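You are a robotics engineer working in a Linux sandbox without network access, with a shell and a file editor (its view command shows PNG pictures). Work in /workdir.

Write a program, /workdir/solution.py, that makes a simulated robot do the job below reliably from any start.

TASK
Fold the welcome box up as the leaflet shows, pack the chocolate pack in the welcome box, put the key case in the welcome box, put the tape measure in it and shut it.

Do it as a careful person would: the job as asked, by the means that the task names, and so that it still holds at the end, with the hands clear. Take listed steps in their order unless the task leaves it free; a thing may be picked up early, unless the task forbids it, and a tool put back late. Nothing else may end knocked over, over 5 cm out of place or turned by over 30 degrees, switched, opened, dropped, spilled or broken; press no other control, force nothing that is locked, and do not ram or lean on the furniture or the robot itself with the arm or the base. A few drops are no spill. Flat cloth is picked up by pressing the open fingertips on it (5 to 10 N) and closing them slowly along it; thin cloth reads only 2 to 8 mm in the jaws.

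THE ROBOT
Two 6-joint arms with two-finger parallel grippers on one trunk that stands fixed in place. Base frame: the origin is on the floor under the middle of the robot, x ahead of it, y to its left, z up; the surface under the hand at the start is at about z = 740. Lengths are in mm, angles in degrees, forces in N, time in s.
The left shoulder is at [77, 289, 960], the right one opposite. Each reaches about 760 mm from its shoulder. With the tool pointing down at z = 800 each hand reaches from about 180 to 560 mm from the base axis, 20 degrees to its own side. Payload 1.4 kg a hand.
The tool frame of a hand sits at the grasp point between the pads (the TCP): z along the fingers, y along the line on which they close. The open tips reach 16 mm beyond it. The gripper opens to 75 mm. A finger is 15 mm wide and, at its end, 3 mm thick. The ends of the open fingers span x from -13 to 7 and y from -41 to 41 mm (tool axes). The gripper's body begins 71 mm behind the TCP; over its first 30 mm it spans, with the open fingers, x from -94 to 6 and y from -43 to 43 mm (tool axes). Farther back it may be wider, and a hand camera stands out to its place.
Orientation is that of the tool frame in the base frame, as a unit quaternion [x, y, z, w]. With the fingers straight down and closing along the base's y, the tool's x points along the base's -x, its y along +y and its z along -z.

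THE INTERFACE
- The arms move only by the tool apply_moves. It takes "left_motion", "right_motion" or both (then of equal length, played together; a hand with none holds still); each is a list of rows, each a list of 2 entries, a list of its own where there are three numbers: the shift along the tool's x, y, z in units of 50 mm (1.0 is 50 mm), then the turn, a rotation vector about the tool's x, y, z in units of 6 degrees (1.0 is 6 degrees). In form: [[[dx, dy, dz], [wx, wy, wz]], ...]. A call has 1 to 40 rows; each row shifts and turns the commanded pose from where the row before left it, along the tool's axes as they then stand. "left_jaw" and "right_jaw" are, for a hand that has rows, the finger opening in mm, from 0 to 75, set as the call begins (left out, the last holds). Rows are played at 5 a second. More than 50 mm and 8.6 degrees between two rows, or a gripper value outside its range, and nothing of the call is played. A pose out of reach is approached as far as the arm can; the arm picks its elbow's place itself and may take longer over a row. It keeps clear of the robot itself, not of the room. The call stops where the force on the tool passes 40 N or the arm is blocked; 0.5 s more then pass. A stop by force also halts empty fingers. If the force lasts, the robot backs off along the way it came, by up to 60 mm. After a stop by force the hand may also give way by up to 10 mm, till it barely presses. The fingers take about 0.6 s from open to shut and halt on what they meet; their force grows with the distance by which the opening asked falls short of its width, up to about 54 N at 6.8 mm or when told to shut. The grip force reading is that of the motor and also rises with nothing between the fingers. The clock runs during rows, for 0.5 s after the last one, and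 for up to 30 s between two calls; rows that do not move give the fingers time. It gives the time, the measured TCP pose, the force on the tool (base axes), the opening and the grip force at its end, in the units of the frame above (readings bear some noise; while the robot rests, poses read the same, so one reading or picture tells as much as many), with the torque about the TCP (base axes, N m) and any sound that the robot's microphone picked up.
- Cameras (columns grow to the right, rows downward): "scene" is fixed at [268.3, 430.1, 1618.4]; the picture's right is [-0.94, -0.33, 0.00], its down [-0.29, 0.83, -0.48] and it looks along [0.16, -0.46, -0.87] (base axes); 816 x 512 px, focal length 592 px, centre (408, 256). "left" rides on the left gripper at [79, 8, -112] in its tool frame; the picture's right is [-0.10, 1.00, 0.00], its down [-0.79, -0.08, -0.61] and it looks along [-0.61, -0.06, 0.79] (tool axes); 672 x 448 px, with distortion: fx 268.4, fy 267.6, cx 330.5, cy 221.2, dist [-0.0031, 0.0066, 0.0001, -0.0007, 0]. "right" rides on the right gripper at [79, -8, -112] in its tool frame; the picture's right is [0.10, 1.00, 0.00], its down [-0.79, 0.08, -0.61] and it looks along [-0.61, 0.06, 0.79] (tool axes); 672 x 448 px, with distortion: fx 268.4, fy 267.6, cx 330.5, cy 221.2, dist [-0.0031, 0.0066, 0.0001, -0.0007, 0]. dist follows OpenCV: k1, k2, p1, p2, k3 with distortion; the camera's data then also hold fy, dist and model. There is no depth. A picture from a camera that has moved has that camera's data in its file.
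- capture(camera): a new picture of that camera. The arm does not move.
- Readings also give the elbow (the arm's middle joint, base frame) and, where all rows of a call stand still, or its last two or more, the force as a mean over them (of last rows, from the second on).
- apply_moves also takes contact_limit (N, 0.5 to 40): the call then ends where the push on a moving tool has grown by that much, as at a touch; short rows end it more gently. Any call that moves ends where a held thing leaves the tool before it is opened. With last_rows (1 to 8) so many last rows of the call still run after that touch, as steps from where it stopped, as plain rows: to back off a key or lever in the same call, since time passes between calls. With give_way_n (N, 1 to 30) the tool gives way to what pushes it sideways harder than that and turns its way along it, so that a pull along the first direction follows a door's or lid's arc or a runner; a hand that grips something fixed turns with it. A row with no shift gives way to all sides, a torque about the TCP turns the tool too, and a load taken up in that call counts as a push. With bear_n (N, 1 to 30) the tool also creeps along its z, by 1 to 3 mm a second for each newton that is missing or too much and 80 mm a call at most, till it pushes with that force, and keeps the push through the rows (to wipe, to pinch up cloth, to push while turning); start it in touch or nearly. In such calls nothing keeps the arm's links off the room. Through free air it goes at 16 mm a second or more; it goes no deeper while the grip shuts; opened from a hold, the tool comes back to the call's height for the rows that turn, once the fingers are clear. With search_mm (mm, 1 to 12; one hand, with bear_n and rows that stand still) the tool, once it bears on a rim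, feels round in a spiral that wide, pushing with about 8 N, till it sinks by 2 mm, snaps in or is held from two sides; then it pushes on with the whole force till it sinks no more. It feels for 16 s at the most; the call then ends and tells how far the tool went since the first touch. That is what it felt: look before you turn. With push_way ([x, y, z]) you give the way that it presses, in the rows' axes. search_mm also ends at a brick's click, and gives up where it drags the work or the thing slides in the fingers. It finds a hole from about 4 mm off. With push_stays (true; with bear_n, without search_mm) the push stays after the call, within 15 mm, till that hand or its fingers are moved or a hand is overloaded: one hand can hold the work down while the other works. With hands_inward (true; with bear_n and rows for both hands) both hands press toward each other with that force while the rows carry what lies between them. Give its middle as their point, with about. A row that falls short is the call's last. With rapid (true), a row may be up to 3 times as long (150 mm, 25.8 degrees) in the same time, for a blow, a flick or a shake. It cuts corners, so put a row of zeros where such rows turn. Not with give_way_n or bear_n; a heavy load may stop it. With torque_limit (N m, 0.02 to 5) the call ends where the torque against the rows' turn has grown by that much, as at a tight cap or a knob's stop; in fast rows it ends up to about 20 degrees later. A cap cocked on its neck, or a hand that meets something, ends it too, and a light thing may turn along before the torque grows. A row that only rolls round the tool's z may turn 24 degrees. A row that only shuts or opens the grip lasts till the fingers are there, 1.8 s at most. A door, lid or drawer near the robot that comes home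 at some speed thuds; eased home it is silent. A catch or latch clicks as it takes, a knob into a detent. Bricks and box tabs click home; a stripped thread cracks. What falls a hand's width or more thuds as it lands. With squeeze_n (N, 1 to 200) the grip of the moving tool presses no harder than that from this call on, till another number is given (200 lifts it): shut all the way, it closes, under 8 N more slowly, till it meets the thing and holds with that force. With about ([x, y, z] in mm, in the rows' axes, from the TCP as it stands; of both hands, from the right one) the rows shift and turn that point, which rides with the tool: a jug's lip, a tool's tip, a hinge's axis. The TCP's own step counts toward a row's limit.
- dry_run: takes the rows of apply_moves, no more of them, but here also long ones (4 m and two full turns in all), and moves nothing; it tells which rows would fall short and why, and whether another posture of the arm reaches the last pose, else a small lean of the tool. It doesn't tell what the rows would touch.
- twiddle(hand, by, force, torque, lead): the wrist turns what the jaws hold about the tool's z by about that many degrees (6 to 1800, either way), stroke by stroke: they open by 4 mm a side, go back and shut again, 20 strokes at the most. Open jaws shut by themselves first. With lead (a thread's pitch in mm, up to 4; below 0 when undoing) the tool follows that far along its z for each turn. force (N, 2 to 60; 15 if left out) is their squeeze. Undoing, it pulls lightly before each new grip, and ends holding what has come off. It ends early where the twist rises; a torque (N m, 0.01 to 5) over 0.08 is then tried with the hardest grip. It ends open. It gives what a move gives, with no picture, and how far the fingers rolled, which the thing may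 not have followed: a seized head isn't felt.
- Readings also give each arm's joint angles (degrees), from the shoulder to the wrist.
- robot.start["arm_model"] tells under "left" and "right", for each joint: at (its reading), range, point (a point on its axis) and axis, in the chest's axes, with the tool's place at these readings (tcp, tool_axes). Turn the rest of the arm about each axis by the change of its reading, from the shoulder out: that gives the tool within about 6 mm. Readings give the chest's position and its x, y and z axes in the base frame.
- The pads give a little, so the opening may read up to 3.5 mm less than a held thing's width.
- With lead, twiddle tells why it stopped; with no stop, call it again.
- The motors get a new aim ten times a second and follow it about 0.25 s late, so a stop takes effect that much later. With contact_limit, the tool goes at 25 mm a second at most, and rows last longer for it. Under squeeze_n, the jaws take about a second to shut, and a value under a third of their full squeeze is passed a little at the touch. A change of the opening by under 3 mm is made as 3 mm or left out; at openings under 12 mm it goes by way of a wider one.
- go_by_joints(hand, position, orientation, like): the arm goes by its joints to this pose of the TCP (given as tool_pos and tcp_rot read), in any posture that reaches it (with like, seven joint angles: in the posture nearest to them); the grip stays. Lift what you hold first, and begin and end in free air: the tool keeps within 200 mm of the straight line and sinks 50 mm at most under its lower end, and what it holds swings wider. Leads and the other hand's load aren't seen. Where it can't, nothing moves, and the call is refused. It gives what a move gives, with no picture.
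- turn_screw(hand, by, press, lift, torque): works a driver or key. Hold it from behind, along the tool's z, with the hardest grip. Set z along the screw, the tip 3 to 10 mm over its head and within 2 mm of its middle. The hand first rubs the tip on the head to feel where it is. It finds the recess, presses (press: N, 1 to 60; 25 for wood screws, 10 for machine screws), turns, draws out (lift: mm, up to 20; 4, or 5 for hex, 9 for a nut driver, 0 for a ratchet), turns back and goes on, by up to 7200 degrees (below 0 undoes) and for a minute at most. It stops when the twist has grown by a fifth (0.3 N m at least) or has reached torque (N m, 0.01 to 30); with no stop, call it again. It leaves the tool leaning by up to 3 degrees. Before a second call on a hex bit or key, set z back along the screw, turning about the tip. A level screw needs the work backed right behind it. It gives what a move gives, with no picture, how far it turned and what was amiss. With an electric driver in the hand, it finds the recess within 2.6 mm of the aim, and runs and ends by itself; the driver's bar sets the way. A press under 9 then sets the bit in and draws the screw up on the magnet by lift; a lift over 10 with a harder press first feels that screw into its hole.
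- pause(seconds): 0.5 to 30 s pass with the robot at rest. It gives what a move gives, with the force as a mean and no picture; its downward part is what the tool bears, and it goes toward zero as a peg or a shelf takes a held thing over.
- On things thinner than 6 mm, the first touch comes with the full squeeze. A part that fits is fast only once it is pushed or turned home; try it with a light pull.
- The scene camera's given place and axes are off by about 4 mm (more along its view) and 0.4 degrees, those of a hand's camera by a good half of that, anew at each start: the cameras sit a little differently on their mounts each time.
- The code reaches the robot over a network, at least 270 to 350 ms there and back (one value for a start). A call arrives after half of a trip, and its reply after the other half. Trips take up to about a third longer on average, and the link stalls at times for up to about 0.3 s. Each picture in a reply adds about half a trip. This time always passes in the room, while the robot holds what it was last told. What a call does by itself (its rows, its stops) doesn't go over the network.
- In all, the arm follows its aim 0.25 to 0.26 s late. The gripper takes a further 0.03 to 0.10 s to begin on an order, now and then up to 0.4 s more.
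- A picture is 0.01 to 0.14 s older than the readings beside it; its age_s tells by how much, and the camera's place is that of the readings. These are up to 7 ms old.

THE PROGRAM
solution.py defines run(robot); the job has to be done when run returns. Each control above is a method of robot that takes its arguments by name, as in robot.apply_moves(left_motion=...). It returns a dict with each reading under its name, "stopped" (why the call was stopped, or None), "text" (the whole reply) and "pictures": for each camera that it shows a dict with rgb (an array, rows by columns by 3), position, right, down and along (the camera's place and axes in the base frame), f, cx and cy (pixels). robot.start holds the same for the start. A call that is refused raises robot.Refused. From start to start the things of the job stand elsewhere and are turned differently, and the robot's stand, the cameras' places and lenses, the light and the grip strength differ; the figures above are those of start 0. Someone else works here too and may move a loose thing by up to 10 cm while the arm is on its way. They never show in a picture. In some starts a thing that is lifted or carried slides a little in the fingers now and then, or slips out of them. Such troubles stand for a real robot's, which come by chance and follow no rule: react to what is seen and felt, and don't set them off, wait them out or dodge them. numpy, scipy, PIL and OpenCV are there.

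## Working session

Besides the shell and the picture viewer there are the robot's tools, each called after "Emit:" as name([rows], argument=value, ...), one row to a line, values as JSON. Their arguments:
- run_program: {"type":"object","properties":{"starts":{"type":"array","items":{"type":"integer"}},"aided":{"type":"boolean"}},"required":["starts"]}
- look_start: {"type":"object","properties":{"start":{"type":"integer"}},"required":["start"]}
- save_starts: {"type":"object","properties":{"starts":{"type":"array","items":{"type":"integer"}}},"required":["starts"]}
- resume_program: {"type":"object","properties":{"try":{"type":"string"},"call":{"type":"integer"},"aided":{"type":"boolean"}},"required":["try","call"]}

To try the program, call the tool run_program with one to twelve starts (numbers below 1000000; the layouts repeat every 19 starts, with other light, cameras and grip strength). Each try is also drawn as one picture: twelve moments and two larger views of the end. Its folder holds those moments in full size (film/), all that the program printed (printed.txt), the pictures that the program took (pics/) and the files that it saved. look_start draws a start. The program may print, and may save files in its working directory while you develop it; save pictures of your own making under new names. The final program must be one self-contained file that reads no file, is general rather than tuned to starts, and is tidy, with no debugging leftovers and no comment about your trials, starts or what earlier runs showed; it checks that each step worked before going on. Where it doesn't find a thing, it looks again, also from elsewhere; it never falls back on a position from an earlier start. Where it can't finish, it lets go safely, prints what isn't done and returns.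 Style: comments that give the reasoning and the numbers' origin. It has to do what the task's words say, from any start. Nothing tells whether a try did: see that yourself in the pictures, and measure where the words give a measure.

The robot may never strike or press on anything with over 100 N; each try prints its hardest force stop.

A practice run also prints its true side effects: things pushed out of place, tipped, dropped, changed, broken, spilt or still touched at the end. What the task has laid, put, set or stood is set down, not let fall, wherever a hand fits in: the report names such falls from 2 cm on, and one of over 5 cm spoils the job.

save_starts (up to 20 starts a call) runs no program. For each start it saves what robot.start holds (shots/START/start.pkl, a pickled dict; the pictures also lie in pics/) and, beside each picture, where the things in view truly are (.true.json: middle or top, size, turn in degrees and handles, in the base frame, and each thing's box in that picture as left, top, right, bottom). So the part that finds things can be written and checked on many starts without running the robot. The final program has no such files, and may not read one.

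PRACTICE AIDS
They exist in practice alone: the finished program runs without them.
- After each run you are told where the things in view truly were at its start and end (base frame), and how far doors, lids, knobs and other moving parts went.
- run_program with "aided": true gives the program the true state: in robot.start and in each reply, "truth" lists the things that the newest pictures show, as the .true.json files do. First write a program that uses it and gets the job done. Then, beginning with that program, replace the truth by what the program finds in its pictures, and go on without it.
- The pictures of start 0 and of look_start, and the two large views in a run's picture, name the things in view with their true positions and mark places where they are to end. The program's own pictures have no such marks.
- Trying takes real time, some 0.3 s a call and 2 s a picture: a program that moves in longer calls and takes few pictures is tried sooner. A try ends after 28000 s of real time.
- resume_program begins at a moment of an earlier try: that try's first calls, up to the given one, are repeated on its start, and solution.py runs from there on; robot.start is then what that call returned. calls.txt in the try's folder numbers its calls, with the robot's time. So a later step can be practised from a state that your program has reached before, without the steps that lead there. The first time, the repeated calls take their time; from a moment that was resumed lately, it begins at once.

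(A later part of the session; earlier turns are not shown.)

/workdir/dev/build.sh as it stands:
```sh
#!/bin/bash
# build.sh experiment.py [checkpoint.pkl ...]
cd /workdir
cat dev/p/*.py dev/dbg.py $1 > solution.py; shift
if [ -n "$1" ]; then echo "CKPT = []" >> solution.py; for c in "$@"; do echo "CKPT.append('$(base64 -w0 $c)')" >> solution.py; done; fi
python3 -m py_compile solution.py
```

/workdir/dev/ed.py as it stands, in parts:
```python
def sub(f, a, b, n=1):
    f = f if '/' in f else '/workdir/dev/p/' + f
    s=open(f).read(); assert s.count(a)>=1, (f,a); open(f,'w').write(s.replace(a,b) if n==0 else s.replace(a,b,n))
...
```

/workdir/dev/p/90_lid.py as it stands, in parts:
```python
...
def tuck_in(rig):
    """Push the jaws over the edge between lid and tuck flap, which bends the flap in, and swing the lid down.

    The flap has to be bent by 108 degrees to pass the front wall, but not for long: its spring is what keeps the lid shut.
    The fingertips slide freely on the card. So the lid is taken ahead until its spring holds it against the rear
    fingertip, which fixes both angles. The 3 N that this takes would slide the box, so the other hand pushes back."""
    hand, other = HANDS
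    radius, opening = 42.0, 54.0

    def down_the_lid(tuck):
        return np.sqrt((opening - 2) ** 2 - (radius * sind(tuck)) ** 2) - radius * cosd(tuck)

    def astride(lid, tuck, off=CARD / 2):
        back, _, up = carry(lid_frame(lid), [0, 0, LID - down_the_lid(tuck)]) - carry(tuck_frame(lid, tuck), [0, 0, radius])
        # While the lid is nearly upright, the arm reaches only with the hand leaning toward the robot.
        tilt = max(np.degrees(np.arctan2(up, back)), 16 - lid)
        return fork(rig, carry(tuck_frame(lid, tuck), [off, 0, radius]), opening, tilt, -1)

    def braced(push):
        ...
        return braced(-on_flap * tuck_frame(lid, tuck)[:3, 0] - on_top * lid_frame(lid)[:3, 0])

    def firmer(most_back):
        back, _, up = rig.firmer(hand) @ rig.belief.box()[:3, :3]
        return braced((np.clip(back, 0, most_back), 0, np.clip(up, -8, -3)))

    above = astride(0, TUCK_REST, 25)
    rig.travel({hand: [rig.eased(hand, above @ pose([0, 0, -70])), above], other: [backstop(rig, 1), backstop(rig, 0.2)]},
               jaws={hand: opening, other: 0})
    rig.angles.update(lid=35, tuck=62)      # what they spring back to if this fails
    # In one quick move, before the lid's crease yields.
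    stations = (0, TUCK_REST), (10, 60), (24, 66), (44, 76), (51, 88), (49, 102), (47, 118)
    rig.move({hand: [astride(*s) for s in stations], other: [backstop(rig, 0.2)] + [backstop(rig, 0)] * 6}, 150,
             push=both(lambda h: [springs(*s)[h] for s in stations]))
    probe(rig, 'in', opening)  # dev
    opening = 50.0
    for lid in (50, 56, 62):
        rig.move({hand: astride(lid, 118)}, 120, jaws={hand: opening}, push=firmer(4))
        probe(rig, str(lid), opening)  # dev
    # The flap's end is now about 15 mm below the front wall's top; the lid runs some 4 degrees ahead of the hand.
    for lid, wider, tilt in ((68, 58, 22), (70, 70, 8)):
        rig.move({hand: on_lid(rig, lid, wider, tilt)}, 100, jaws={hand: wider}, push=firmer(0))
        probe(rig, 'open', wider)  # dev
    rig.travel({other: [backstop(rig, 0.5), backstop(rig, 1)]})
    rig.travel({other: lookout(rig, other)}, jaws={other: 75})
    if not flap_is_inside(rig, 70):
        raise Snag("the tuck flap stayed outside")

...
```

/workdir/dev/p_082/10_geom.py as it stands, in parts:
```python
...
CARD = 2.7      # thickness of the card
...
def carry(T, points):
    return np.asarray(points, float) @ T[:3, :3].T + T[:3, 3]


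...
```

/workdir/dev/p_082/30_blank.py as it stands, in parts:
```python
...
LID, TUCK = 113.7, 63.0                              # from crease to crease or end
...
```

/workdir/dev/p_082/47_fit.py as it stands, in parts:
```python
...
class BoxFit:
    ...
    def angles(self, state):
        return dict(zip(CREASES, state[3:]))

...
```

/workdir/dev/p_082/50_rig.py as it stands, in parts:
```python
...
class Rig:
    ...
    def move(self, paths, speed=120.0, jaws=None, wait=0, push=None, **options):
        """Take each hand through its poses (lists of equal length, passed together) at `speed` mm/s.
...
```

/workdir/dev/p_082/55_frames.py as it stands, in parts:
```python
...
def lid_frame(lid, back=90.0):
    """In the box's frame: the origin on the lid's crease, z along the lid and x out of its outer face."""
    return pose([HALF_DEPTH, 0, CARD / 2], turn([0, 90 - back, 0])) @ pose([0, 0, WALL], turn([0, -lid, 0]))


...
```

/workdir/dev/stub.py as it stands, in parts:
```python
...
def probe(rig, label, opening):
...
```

```bash
cd /workdir; cat dev/p/55_frames.py dev/p/60_survey.py dev/p/70_slide.py dev/dbg.py; cat dev/lg.sh dev/ll.sh dev/ed.py
```

```text
# ---------------------------------------------------------------- poses tied to the box

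def place_of(B):
    return np.array([B[0, 3], B[1, 3], np.degrees(np.arctan2(B[1, 0], B[0, 0]))])


def box_at(place):
    return pose([place[0], place[1], TABLE], turn([0, 0, place[2]]))


def sided(hand, point, yaw=0.0, pitch=0.0, elevation=90.0):
    """The tips at `point`. The figures are those for the left hand; for the right one they are mirrored."""
    side = SIDE[hand]
    return tip_at([point[0], side * point[1], point[2]], attitude(side * yaw, pitch, side * (elevation - 90)))


def inbox(rig, hand, *figures):
    return rig.belief.box() @ sided(hand, *figures)


def box_vector(rig, hand, vector):
    return rig.belief.box()[:3, :3] @ (np.asarray(vector, float) * [1, SIDE[hand], 1])


def lid_frame(lid, back=90.0):
    """In the box's frame: the origin on the lid's crease, z along the lid and x out of its outer face."""
    return pose([HALF_DEPTH, 0, CARD / 2], turn([0, 90 - back, 0])) @ pose([0, 0, WALL], turn([0, -lid, 0]))


def on_front(rig, hand, front, height=50.0):
    """The jaws astride the front wall. The hand leans to its own side, which keeps its wrist off the tuck flap."""
    return rig.belief.box() @ pose([-HALF_DEPTH, 0, CARD / 2], turn([0, front - 90, 0])) @ sided(hand, (0, 52, height), -90, 50)


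def on_wing(rig, hand, wing, lid, back=90.0, radius=20.0, along=45.0):
    """The jaws astride a wing, `radius` from its crease. The wrist cannot turn back far enough to lie along a flat one."""
    point = (-radius * sind(wing), 92.5 + radius * cosd(wing), along)
    return rig.belief.box() @ lid_frame(lid, back) @ sided(hand, point, max(wing, 24) - 90, 58)


# Where the hands look at the box from: the tips in mm from the box's middle, then yaw and pitch. From BESIDE, which is
# clear of the box in any state, a camera sees the box between its fingers; the hands wait there between the steps.
BESIDE, ABOVE, ASIDE = ((-70, 235, 240), -60, 36), ((-40, 140, 280), -70, 14), ((-30, 280, 270), -80, 36)
LOW = ((-20, 215, 120), -85, 45)


def lookout(rig, hand, figures=BESIDE):
    return rig.eased(hand, pose(rig.belief.box()[:3, 3]) @ sided(hand, *figures), 4)


def expected_box(rig, views):
    """A fit that starts from what the steps so far should have made of the box."""
    fixed, covered = [], []
    for hand in filter(rig.locked, HANDS):
        covered += [f"{hand} {panel}" for panel in ("front ear", "back ear", "inner")]
        fixed += covered + [f"{hand} outer", f"{hand} top", "front", "back"]
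    angles = {**rig.angles, **dict.fromkeys(fixed, 89.6)}
    if sum(map(rig.locked, HANDS)) == 1:
        angles.update(front=88, back=88)
    part = Belief.PART["box"]
    fit = BoxFit(views, rig.belief.mean[part], angles, np.sqrt(np.diag(rig.belief.cov)[part]) + 2, fixed, covered)
    return fit, {**rig.seen, **{name: angles[name] for name in fixed}}


def inspect(rig, first=BESIDE):
    """Learn the box's place and the angles of its creases, from more and more sides while there is doubt. Gives the views."""
    views = []
    for figures in (first, ABOVE, ASIDE):
        rig.travel({hand: lookout(rig, hand, figures) for hand in HANDS}, jaws=dict.fromkeys(HANDS, 75), squeeze_n=200, wait=1)
        rig.regain()
        views += [rig.view(name) for name in HANDS + ("scene",) * (figures is ASIDE)]
        fit, earlier = expected_box(rig, views)
        if fit.follow():
            break
        if figures is not first:
            fit.search(earlier)
            if fit.share > 0.7:
                break
    inspected(rig, fit, views)  # dev
    if fit.share < 0.6:
        raise GiveUp("finding the box again")
    rig.belief.box_seen(fit.state[:3], fit.cov[:3, :3])
    rig.angles.update(fit.angles(fit.state))
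    rig.seen = dict(rig.angles)
    for view in views[:2]:
        note_items(rig, view, 0.75)
    if figures is not BESIDE:
        rig.travel({hand: lookout(rig, hand) for hand in HANDS})
    return views


def back_off(rig):
    """After a snag: let go, and draw each hand back along its fingers and up.

    The upper hand goes first. One that holds the box down goes last, or the other might take the light box along."""
    holder, rig.holder, rig.bearing = rig.holder, None, dict.fromkeys(HANDS, TIP)
    rig.move({}, push={hand: -14 * UP * (hand == holder) for hand in HANDS})
    rig.move({}, jaws={h: min(75, rig.width(h) + 14) for h in HANDS if h != holder}, wait=3, squeeze_n=200)
    for hand in sorted(HANDS, key=lambda h: (h == holder, -carry(rig.goal[h], [0, 0, -150])[2])):
        if hand == holder:
            rig.move({}, push={hand: np.zeros(3)})
        T = rig.goal[hand]
        if np.linalg.norm(gap(T, lookout(rig, hand))[:3]) > 40:
            rise = max(TABLE + 250 - T[2, 3], 0)
            drawn = [T @ pose([0, 0, -d]) for d in (25, 50, 75)]
            above = [pose(t * max(rise + 75 * T[2, 2], 0) * UP) @ drawn[-1] for t in (0.3, 0.6, 1)]
            rig.move({hand: [rig.eased(hand, P, 4) for P in drawn + above]}, 100)
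            rig.travel({hand: lookout(rig, hand)})


# ---------------------------------------------------------------- finding the blank and calibrating on it

PARK = {h: tip_at([270, 400 * SIDE[h], 930], attitude(-20 * SIDE[h])) for h in HANDS}


def view_of(target, rotation, height):
    """The tool pose from which the hand's camera sees `target` above the fingers, the tips `height` over the table."""
    line = rotation @ unit([-0.33, 0, 0.95])
    lens = rotation @ (np.array([79.0, 0, -112]) - TIP)
    rise = TABLE + height + lens[2] - target[2]
    return tip_at(np.asarray(target) + line * rise / line[2] - lens, rotation)


def locate_blank(rig):
    """Find the flat blank with the hands parked; should the scene camera not show it, by a hand's camera."""
    for name in ("scene", *HANDS):
        stops = dict(PARK)
        if name in HANDS:
            stops[name] = rig.eased(name, view_of([440, 0, TABLE], attitude(-45 * SIDE[name], 10), 260))
        rig.travel(stops)
        view = rig.view(name)
        place, worth = find_blank(view.picture, view.camera)
        log('blank', place, worth)  # dev
        rig.belief.box_seen(place, np.diag([30.0, 30, 10]) ** 2)
        if worth > 0.4 and rig.sight_blank(view.picture):
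            return
    raise GiveUp("finding the flat box")


def calibrate(rig, hand):
    """Picture the blank from postures like those of the work, to learn this arm's hidden errors."""
    side, sighted = SIDE[hand], 0
    # The point looked at in the box's frame, the tips' height, and the hand's yaw, pitch and roll.
    views = [((30, 20), 170, -45, 0, 0), ((20, 60), 110, -10, 0, -30), ((0, 60), 90, -95, 5, 0), ((-40, -40), 80, -60, 10, 25),
             ((60, -60), 90, -40, 25, -20), ((80, 80), 70, -20, 25, 0), ((-30, 130), 60, -70, -10, -15), ((0, 130), 70, 15, 5, -40)]
    for number, ((u, v), height, yaw, pitch, roll) in enumerate(views * 2):
        if number >= len(views) and sighted >= 6:
            break
        target = carry(rig.belief.box(), [u, side * v, 0])
        poses = (view_of(target, attitude(side * yaw, pitch + extra, side * roll), height) for extra in (0, 10, 20, 30))
        T = next((T for T in poses if rig.reach(hand, [between(rig.goal[hand], T, t) for t in (0.3, 0.6, 1)]) > 5), None)
        if T is None:
            continue
        # The open fingers show how the camera sits on its mount; shut, they hide less.
        mounted = rig.camera[hand] is not CAMERA_MOUNT[hand]
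        rig.move({hand: T}, 160, jaws={hand: 0 if mounted else 75}, wait=2)
        picture = rig.look(hand)
        shift = None if mounted else fit_fingers(picture)
        if shift is not None:
            log(hand, 'camera shift', shift)  # dev
            rig.camera[hand] = pose(shift) @ CAMERA_MOUNT[hand]
        if rig.sight_blank(picture):
            sighted += 1
        else:
            locate_blank(rig)       # someone may have moved it
    rig.move({hand: PARK[hand]}, 180)
    if sighted < 4:
        raise GiveUp(f"calibrating the {hand} arm")


def survey(rig):
    locate_blank(rig)
    for hand in HANDS:
        calibrate(rig, hand)


# ---------------------------------------------------------------- sliding the blank about

def resting(point, rotation, opening=0.0):
    """The tool pose whose lowest fingertip corner is at the height of `point`, the tips' middle right above it."""
    T = tip_at(point, rotation)
    T[2, 3] += 5.5 * abs(rotation[2, 0]) + (3 + opening / 2) * abs(rotation[2, 1])
    return T


def needed_pitch(hand, point):
    """Straight down, a hand reaches 480 mm from its shoulder; leaning gains 4 mm a degree. This keeps 50 mm in hand."""
    return max(0.0, (np.hypot(point[0] - 60, point[1] - 300 * SIDE[hand]) - 430) / 4)


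def swing_places(start, goal):
    """The blank's way from one place to another. It turns before it goes farther out, to keep its lid off the leaflet."""
    return [start + [t * t, t, t] * (goal - start) for t in np.linspace(0, 1, 13)]


def swing_blank(rig, goal):
    """Turn and shift the flat blank between two fingertips that stand in opposite corners of its outline."""
    start = place_of(rig.belief.box())
    way = np.sign(goal[2])
    near = "left" if way > 0 else "right"

    def through(*stations):
        paths = {hand: [] for hand in HANDS}
        for place, inward, height in stations:
            for hand in HANDS:
                corner = np.array([way * (65.0 - 0.4 * inward), 159.0 - inward, 0]) * SIDE[hand]
                point = carry(box_at(place), corner + [0, 0, height])
                paths[hand].append(resting(point, attitude(-60 * way if hand == near else 0, needed_pitch(hand, point))))
        return paths

    rig.travel(through((start, -14, 50)), jaws=dict.fromkeys(HANDS, 0))
    rig.move(through((start, -14, 8)))
    rig.settle(*HANDS)
    # The card is 2.7 mm thick, so the tips must stay right on the table: 3 N hold them there.
    rig.move(through((start, -14, 0), (start, 8, 0)), 40, push=dict.fromkeys(HANDS, [-3 * UP] * 2))
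    state(rig, 'in')  # dev
    rig.move(through(*[(place, 8, 0) for place in swing_places(start, goal)[1:]]), 90)
    line = rig.tip("left") - rig.tip("right")
    place = np.r_[(rig.tip("left") + rig.tip("right"))[:2] / 2,
                  np.degrees(np.arctan2(line[1], line[0]) - np.arctan2(159, way * 65))]
    rig.belief.box_moved(4, 2, place)
    state(rig, 'there')  # dev
    rig.move(through((place, -10, 2), (place, -10, 70)), 100, push=dict.fromkeys(HANDS, np.zeros((2, 3))))


def shift_box(rig, goal):
    """Slide the box toward `goal` by its front wall, as far as a wrist can turn in one go."""
    start, front = place_of(rig.belief.box()), rig.angles["front"]

    def grip(hand, yaw, share, rise=0.0):
        # The fingers lie along the wall, 18 mm below its top and beside the notch in its middle.
        B = box_at(start + share * (goal - start))
        point = [-HALF_DEPTH - (50 + rise) * cosd(front), 30 * SIDE[hand], (50 + rise) * sind(front)]
        return B @ tip_at(point, turn([0, front - 90, 0]) @ attitude(yaw, 12 * (yaw * SIDE[hand] < 0)))

    def span(hand, yaw):
        rooms = [rig.posture(hand, grip(hand, yaw, share, rise))[1] for share in np.linspace(0, 1, 11) for rise in (0, 45)]
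        return np.sum(np.minimum.accumulate(rooms)[1::2] > 6) - 1

    hands = HANDS if abs(start[2]) < 25 else ["left" if start[2] < 0 else "right"]
    hand, yaw = max([(h, y * SIDE[h]) for h in hands for y in (-90, 90)], key=lambda choice: span(*choice))
    share = span(hand, yaw) / 10
    if share <= 0:
        raise Snag("the front wall is out of reach")
    rig.travel({hand: [grip(hand, yaw, 0, 60)]}, jaws={hand: 44})
    rig.move({hand: grip(hand, yaw, 0)}, 100)
    rig.move({}, jaws={hand: 0}, wait=3)
    state(rig, 'pinch %.1f' % rig.width(hand), [hand])  # dev
    if rig.width(hand) < 1:
        raise Snag("the fingers missed the front wall")
    rig.move({hand: [grip(hand, yaw, t * share) for t in np.linspace(0, 1, 7)[1:]]}, 120)
    rig.belief.box_moved(5, 4, start + share * (goal - start))
    rig.move({}, jaws={hand: 30}, wait=2)
    rig.move({hand: rig.eased(hand, grip(hand, yaw, share, 60))})


import pickle, base64, time, traceback
np.set_printoptions(precision=1, suppress=True, linewidth=200)
_LOG = open('log.txt', 'w')
def log(*a):
    print(*a, file=_LOG); _LOG.flush()
class Counting:
    def __init__(s, robot, n=0):
        s._r, s.n, s.start, s.Refused, s.truth, s.calls = robot, n, robot.start, robot.Refused, robot.start.get('truth'), []
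        s.known = {t['name']: t for t in s.truth or []}; s.fresh = dict.fromkeys(s.known, n)
    def __getattr__(s, name):
        f = getattr(s._r, name)
        def call(**kw):
            s.n += 1
            r = f(**kw)
            s.truth = r.get('truth') or s.truth
            for t in r.get('truth') or []: s.known[t['name']] = t; s.fresh[t['name']] = s.n
            if r.get('stopped'): log('   #%d STOPPED' % s.n, r['stopped'], r['left_force'], r['right_force'])
            ex = [l for l in r['text'].split('\n') if not l.startswith(('time_s', 'left_', 'right_', 'left joints', 'right joints', 'chest', 'taken', 'truth', 'stopped', 'stops so far'))]
            if ex and name != 'capture': log('   #%d' % s.n, ex)
            return r
        return call
_ABB = {'front wall': 'F', 'back wall': 'B', 'lid': 'lid', 'tuck flap': 'tuck'}
for _s in ('left', 'right'):
    for _a, _b in (('front ear', 'fe'), ('back ear', 'be'), ('outer wall', 'o'), ('wall top', 't'), ('inner wall', 'i'), ('lid wing', 'w')): _ABB[_s + ' ' + _a] = _s[0].upper() + _b
def truth(rig):
    tr = rig.robot.truth or []
    d = {_ABB[t['name'][12:]]: round(t['now']) for t in tr if 'now' in t}
    b = [t for t in tr if t['name'] == 'welcome box']
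    return ' '.join('%s=%d' % (k, d[k]) for k in _ABB.values() if k in d and d[k] != 0) + (' box %d,%d,%d y%d t%d' % (*b[0]['centre'], b[0]['yaw'] + 90, b[0].get('tilt', 0)) if b else '')
def vec(v, n=0): return '(' + ','.join('%.*f' % (n, x) for x in v).replace('-0,', '0,') + ')'
def state(rig, label='', hands=HANDS):
    B = inv(rig.belief.box()); s = ''
    for h in hands:
        w = carry(B @ rig.where(h), TIP); g = carry(B @ rig.goal[h], TIP)
        s += ' %s %s d%s F%s' % (h[0].upper(), vec(w), vec(w - g), vec(B[:3, :3] @ rig.load(h), 1))
    if rig.holder: s += ' H%s' % vec(rig.force(rig.holder))
    log('#%d %s%s | %s' % (rig.robot.n, label, s, truth(rig)))
def snap(rig, label, *cams):
    for c in cams or ('scene',):
        r = rig.robot.capture(camera=c)['pictures'][c]
        cv2.imwrite('s%03d_%s_%s.png' % (rig.robot.n, label, c[0]), r['rgb'][..., ::-1])
    state(rig, label)
def checkpoint(rig, name, extra=None):
    d = {k: v for k, v in rig.__dict__.items() if k not in ('robot', 'reply', 'arms', 'belief', 'room')}
    if hasattr(rig, 'room'): d['_room'] = {k: v for k, v in rig.room.__dict__.items() if k != 'rig'}
    d['reply'] = {k: v for k, v in rig.reply.items() if k not in ('pictures', 'truth')}
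    pickle.dump(dict(d=d, arms={h: a.__dict__ for h, a in rig.arms.items()}, belief=rig.belief.__dict__, n=rig.robot.n, extra=extra, known=rig.robot.known), open('ck_%s.pkl' % name, 'wb'))
def restore(robot):
    c = min((pickle.loads(base64.b64decode(k)) for k in CKPT), key=lambda c: abs(c['d']['reply']['time_s'] - robot.start['time_s']) + abs(np.array(c['d']['reply']['left_tool_pos']) - robot.start['left_tool_pos']).sum()); rig = Rig.__new__(Rig); rig.__dict__.update(c['d'])
    rig.robot = Counting(robot, c['n']); rig.arms = {}
    rig.robot.known = {**c.get('known', {}), **rig.robot.known}; rig.robot.fresh = {**dict.fromkeys(rig.robot.known, 0), **rig.robot.fresh}
    for h, a in c['arms'].items():
        rig.arms[h] = Arm.__new__(Arm); rig.arms[h].__dict__.update(a)
    rig.belief = Belief(); rig.belief.__dict__.update(c['belief']); rig.extra = c['extra']
    if not isinstance(rig.clicks, dict):
        rig.clicks = rig.__dict__.pop('locked'); rig.rolling = 'left'; rig.__dict__.setdefault('seen', dict(rig.angles))
        x, _, yaw = rig.begun; ahead = max(400.0, x - 45)
        rig._room = dict(nearest=max(300.0, x - 70), turned=np.array([ahead, 0, 90 if yaw > 0 else -90]), home=np.array([ahead + 5, 0, 0]))
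    if hasattr(rig, '_room'): rig.room = Workspace.__new__(Workspace); rig.room.__dict__.update(rig._room, rig=rig)
    rig.__dict__.setdefault('bearing', dict.fromkeys(HANDS, TIP)); rig.room.__dict__.setdefault('failed', {n: [] for n in ITEMS})
    rig.__dict__.setdefault('askew', {}); rig.room.__dict__.setdefault('put_right', dict.fromkeys(ITEMS, 0))
    for a in rig.arms.values(): a.limits[2, 0] = 36
    if not hasattr(rig, 'push'): rig.push = {h: np.zeros(3) for h in HANDS}
    return rig
def true_angles(rig):
    return {t['name'][12:].replace(' wall', '').replace(' flap', '').replace('wall top', 'top').replace('lid wing', 'wing'): t['now'] for t in rig.robot.truth if 'now' in t}
def true_box(rig):
    b = [t for t in rig.robot.truth if t['name'] == 'welcome box'][0]
    return pose([*b['centre'][:2], TABLE], turn([0, 0, b['yaw'] + 90]))
#!/bin/bash
# lg.sh run-prefix [pattern] : short log
cd /workdir; for d in runs/$1*; do echo "== $d"; grep -v "^sight\|camera shift" $d/log.txt | grep "${2:-.}" | sed -E 's/ (L|R)(fe|be)=(8[3-9]|9[0-9])//g; s/ t0$//; s/ Lo=90 Lt=(89|9[01]) Li=(8[89]|9[01])/ L#/; s/ Ro=90 Rt=(89|9[01]) Ri=(8[89]|9[01])/ R#/; s/,74[12] / /; s/; the commanded pose is now the measured one//; s/ \(the readings are from after the stop\)//; s/STOPPED stopped in/STOP/' | cut -c1-${3:-160}; done
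#!/bin/bash
/workdir/dev/lg.sh $1 "$2" 220 | sed -E 's/ L# Lw=9[0-9] R# Rw=9[0-9]//; s/F=90 B=9[01] //; s/ (L|R)(o=90|t=(89|9[01])|i=(8[89]|9[01])|#|w=9[0-9])//g' | cut -c1-170
def sub(f, a, b, n=1):
    f = f if '/' in f else '/workdir/dev/p/' + f
    s=open(f).read(); assert s.count(a)>=1, (f,a); open(f,'w').write(s.replace(a,b) if n==0 else s.replace(a,b,n))
def between(f, a, b, new):
    f = f if '/' in f else '/workdir/dev/p/' + f
    s=open(f).read(); i=s.index(a); j=s.index(b,i) if b else len(s); open(f,'w').write(s[:i]+new+s[j:])
```

```bash
cd /workdir/dev; python3 - <<'E'
from ed import *
sub('90_lid.py', """    radius, opening = 42.0, 54.0

    def down_the_lid(tuck):
        return""", """    radius, wide, narrow = 42.0, 54.0, 50.0

    def down_the_lid(tuck, opening=wide):
        return""")
sub('90_lid.py', """    def astride(lid, tuck, off=CARD / 2):
        back, _, up = carry(lid_frame(lid), [0, 0, LID - down_the_lid(tuck)])""", """    def astride(lid, tuck, off=CARD / 2, opening=wide):
        back, _, up = carry(lid_frame(lid), [0, 0, LID - down_the_lid(tuck, opening)])""")
sub('90_lid.py', "jaws={hand: opening, other: 0})\n    rig.angles.update(lid=35", "jaws={hand: wide, other: 0})\n    rig.angles.update(lid=35")
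sub('90_lid.py', """    probe(rig, 'in', opening)  # dev
    opening = 50.0
    for lid in (50, 56, 62):
        rig.move({hand: astride(lid, 118)}, 120, jaws={hand: opening}, push=firmer(4))
        probe(rig, str(lid), opening)  # dev
""", """    probe(rig, 'in', wide)  # dev
    for lid in (50, 56, 62):
        rig.move({hand: astride(lid, 118, opening=narrow)}, 120, jaws={hand: narrow}, push=firmer(4))
        probe(rig, str(lid), narrow)  # dev
""")
E
cd ..; dev/build.sh dev/stub.py
```

```text
(no output)
```

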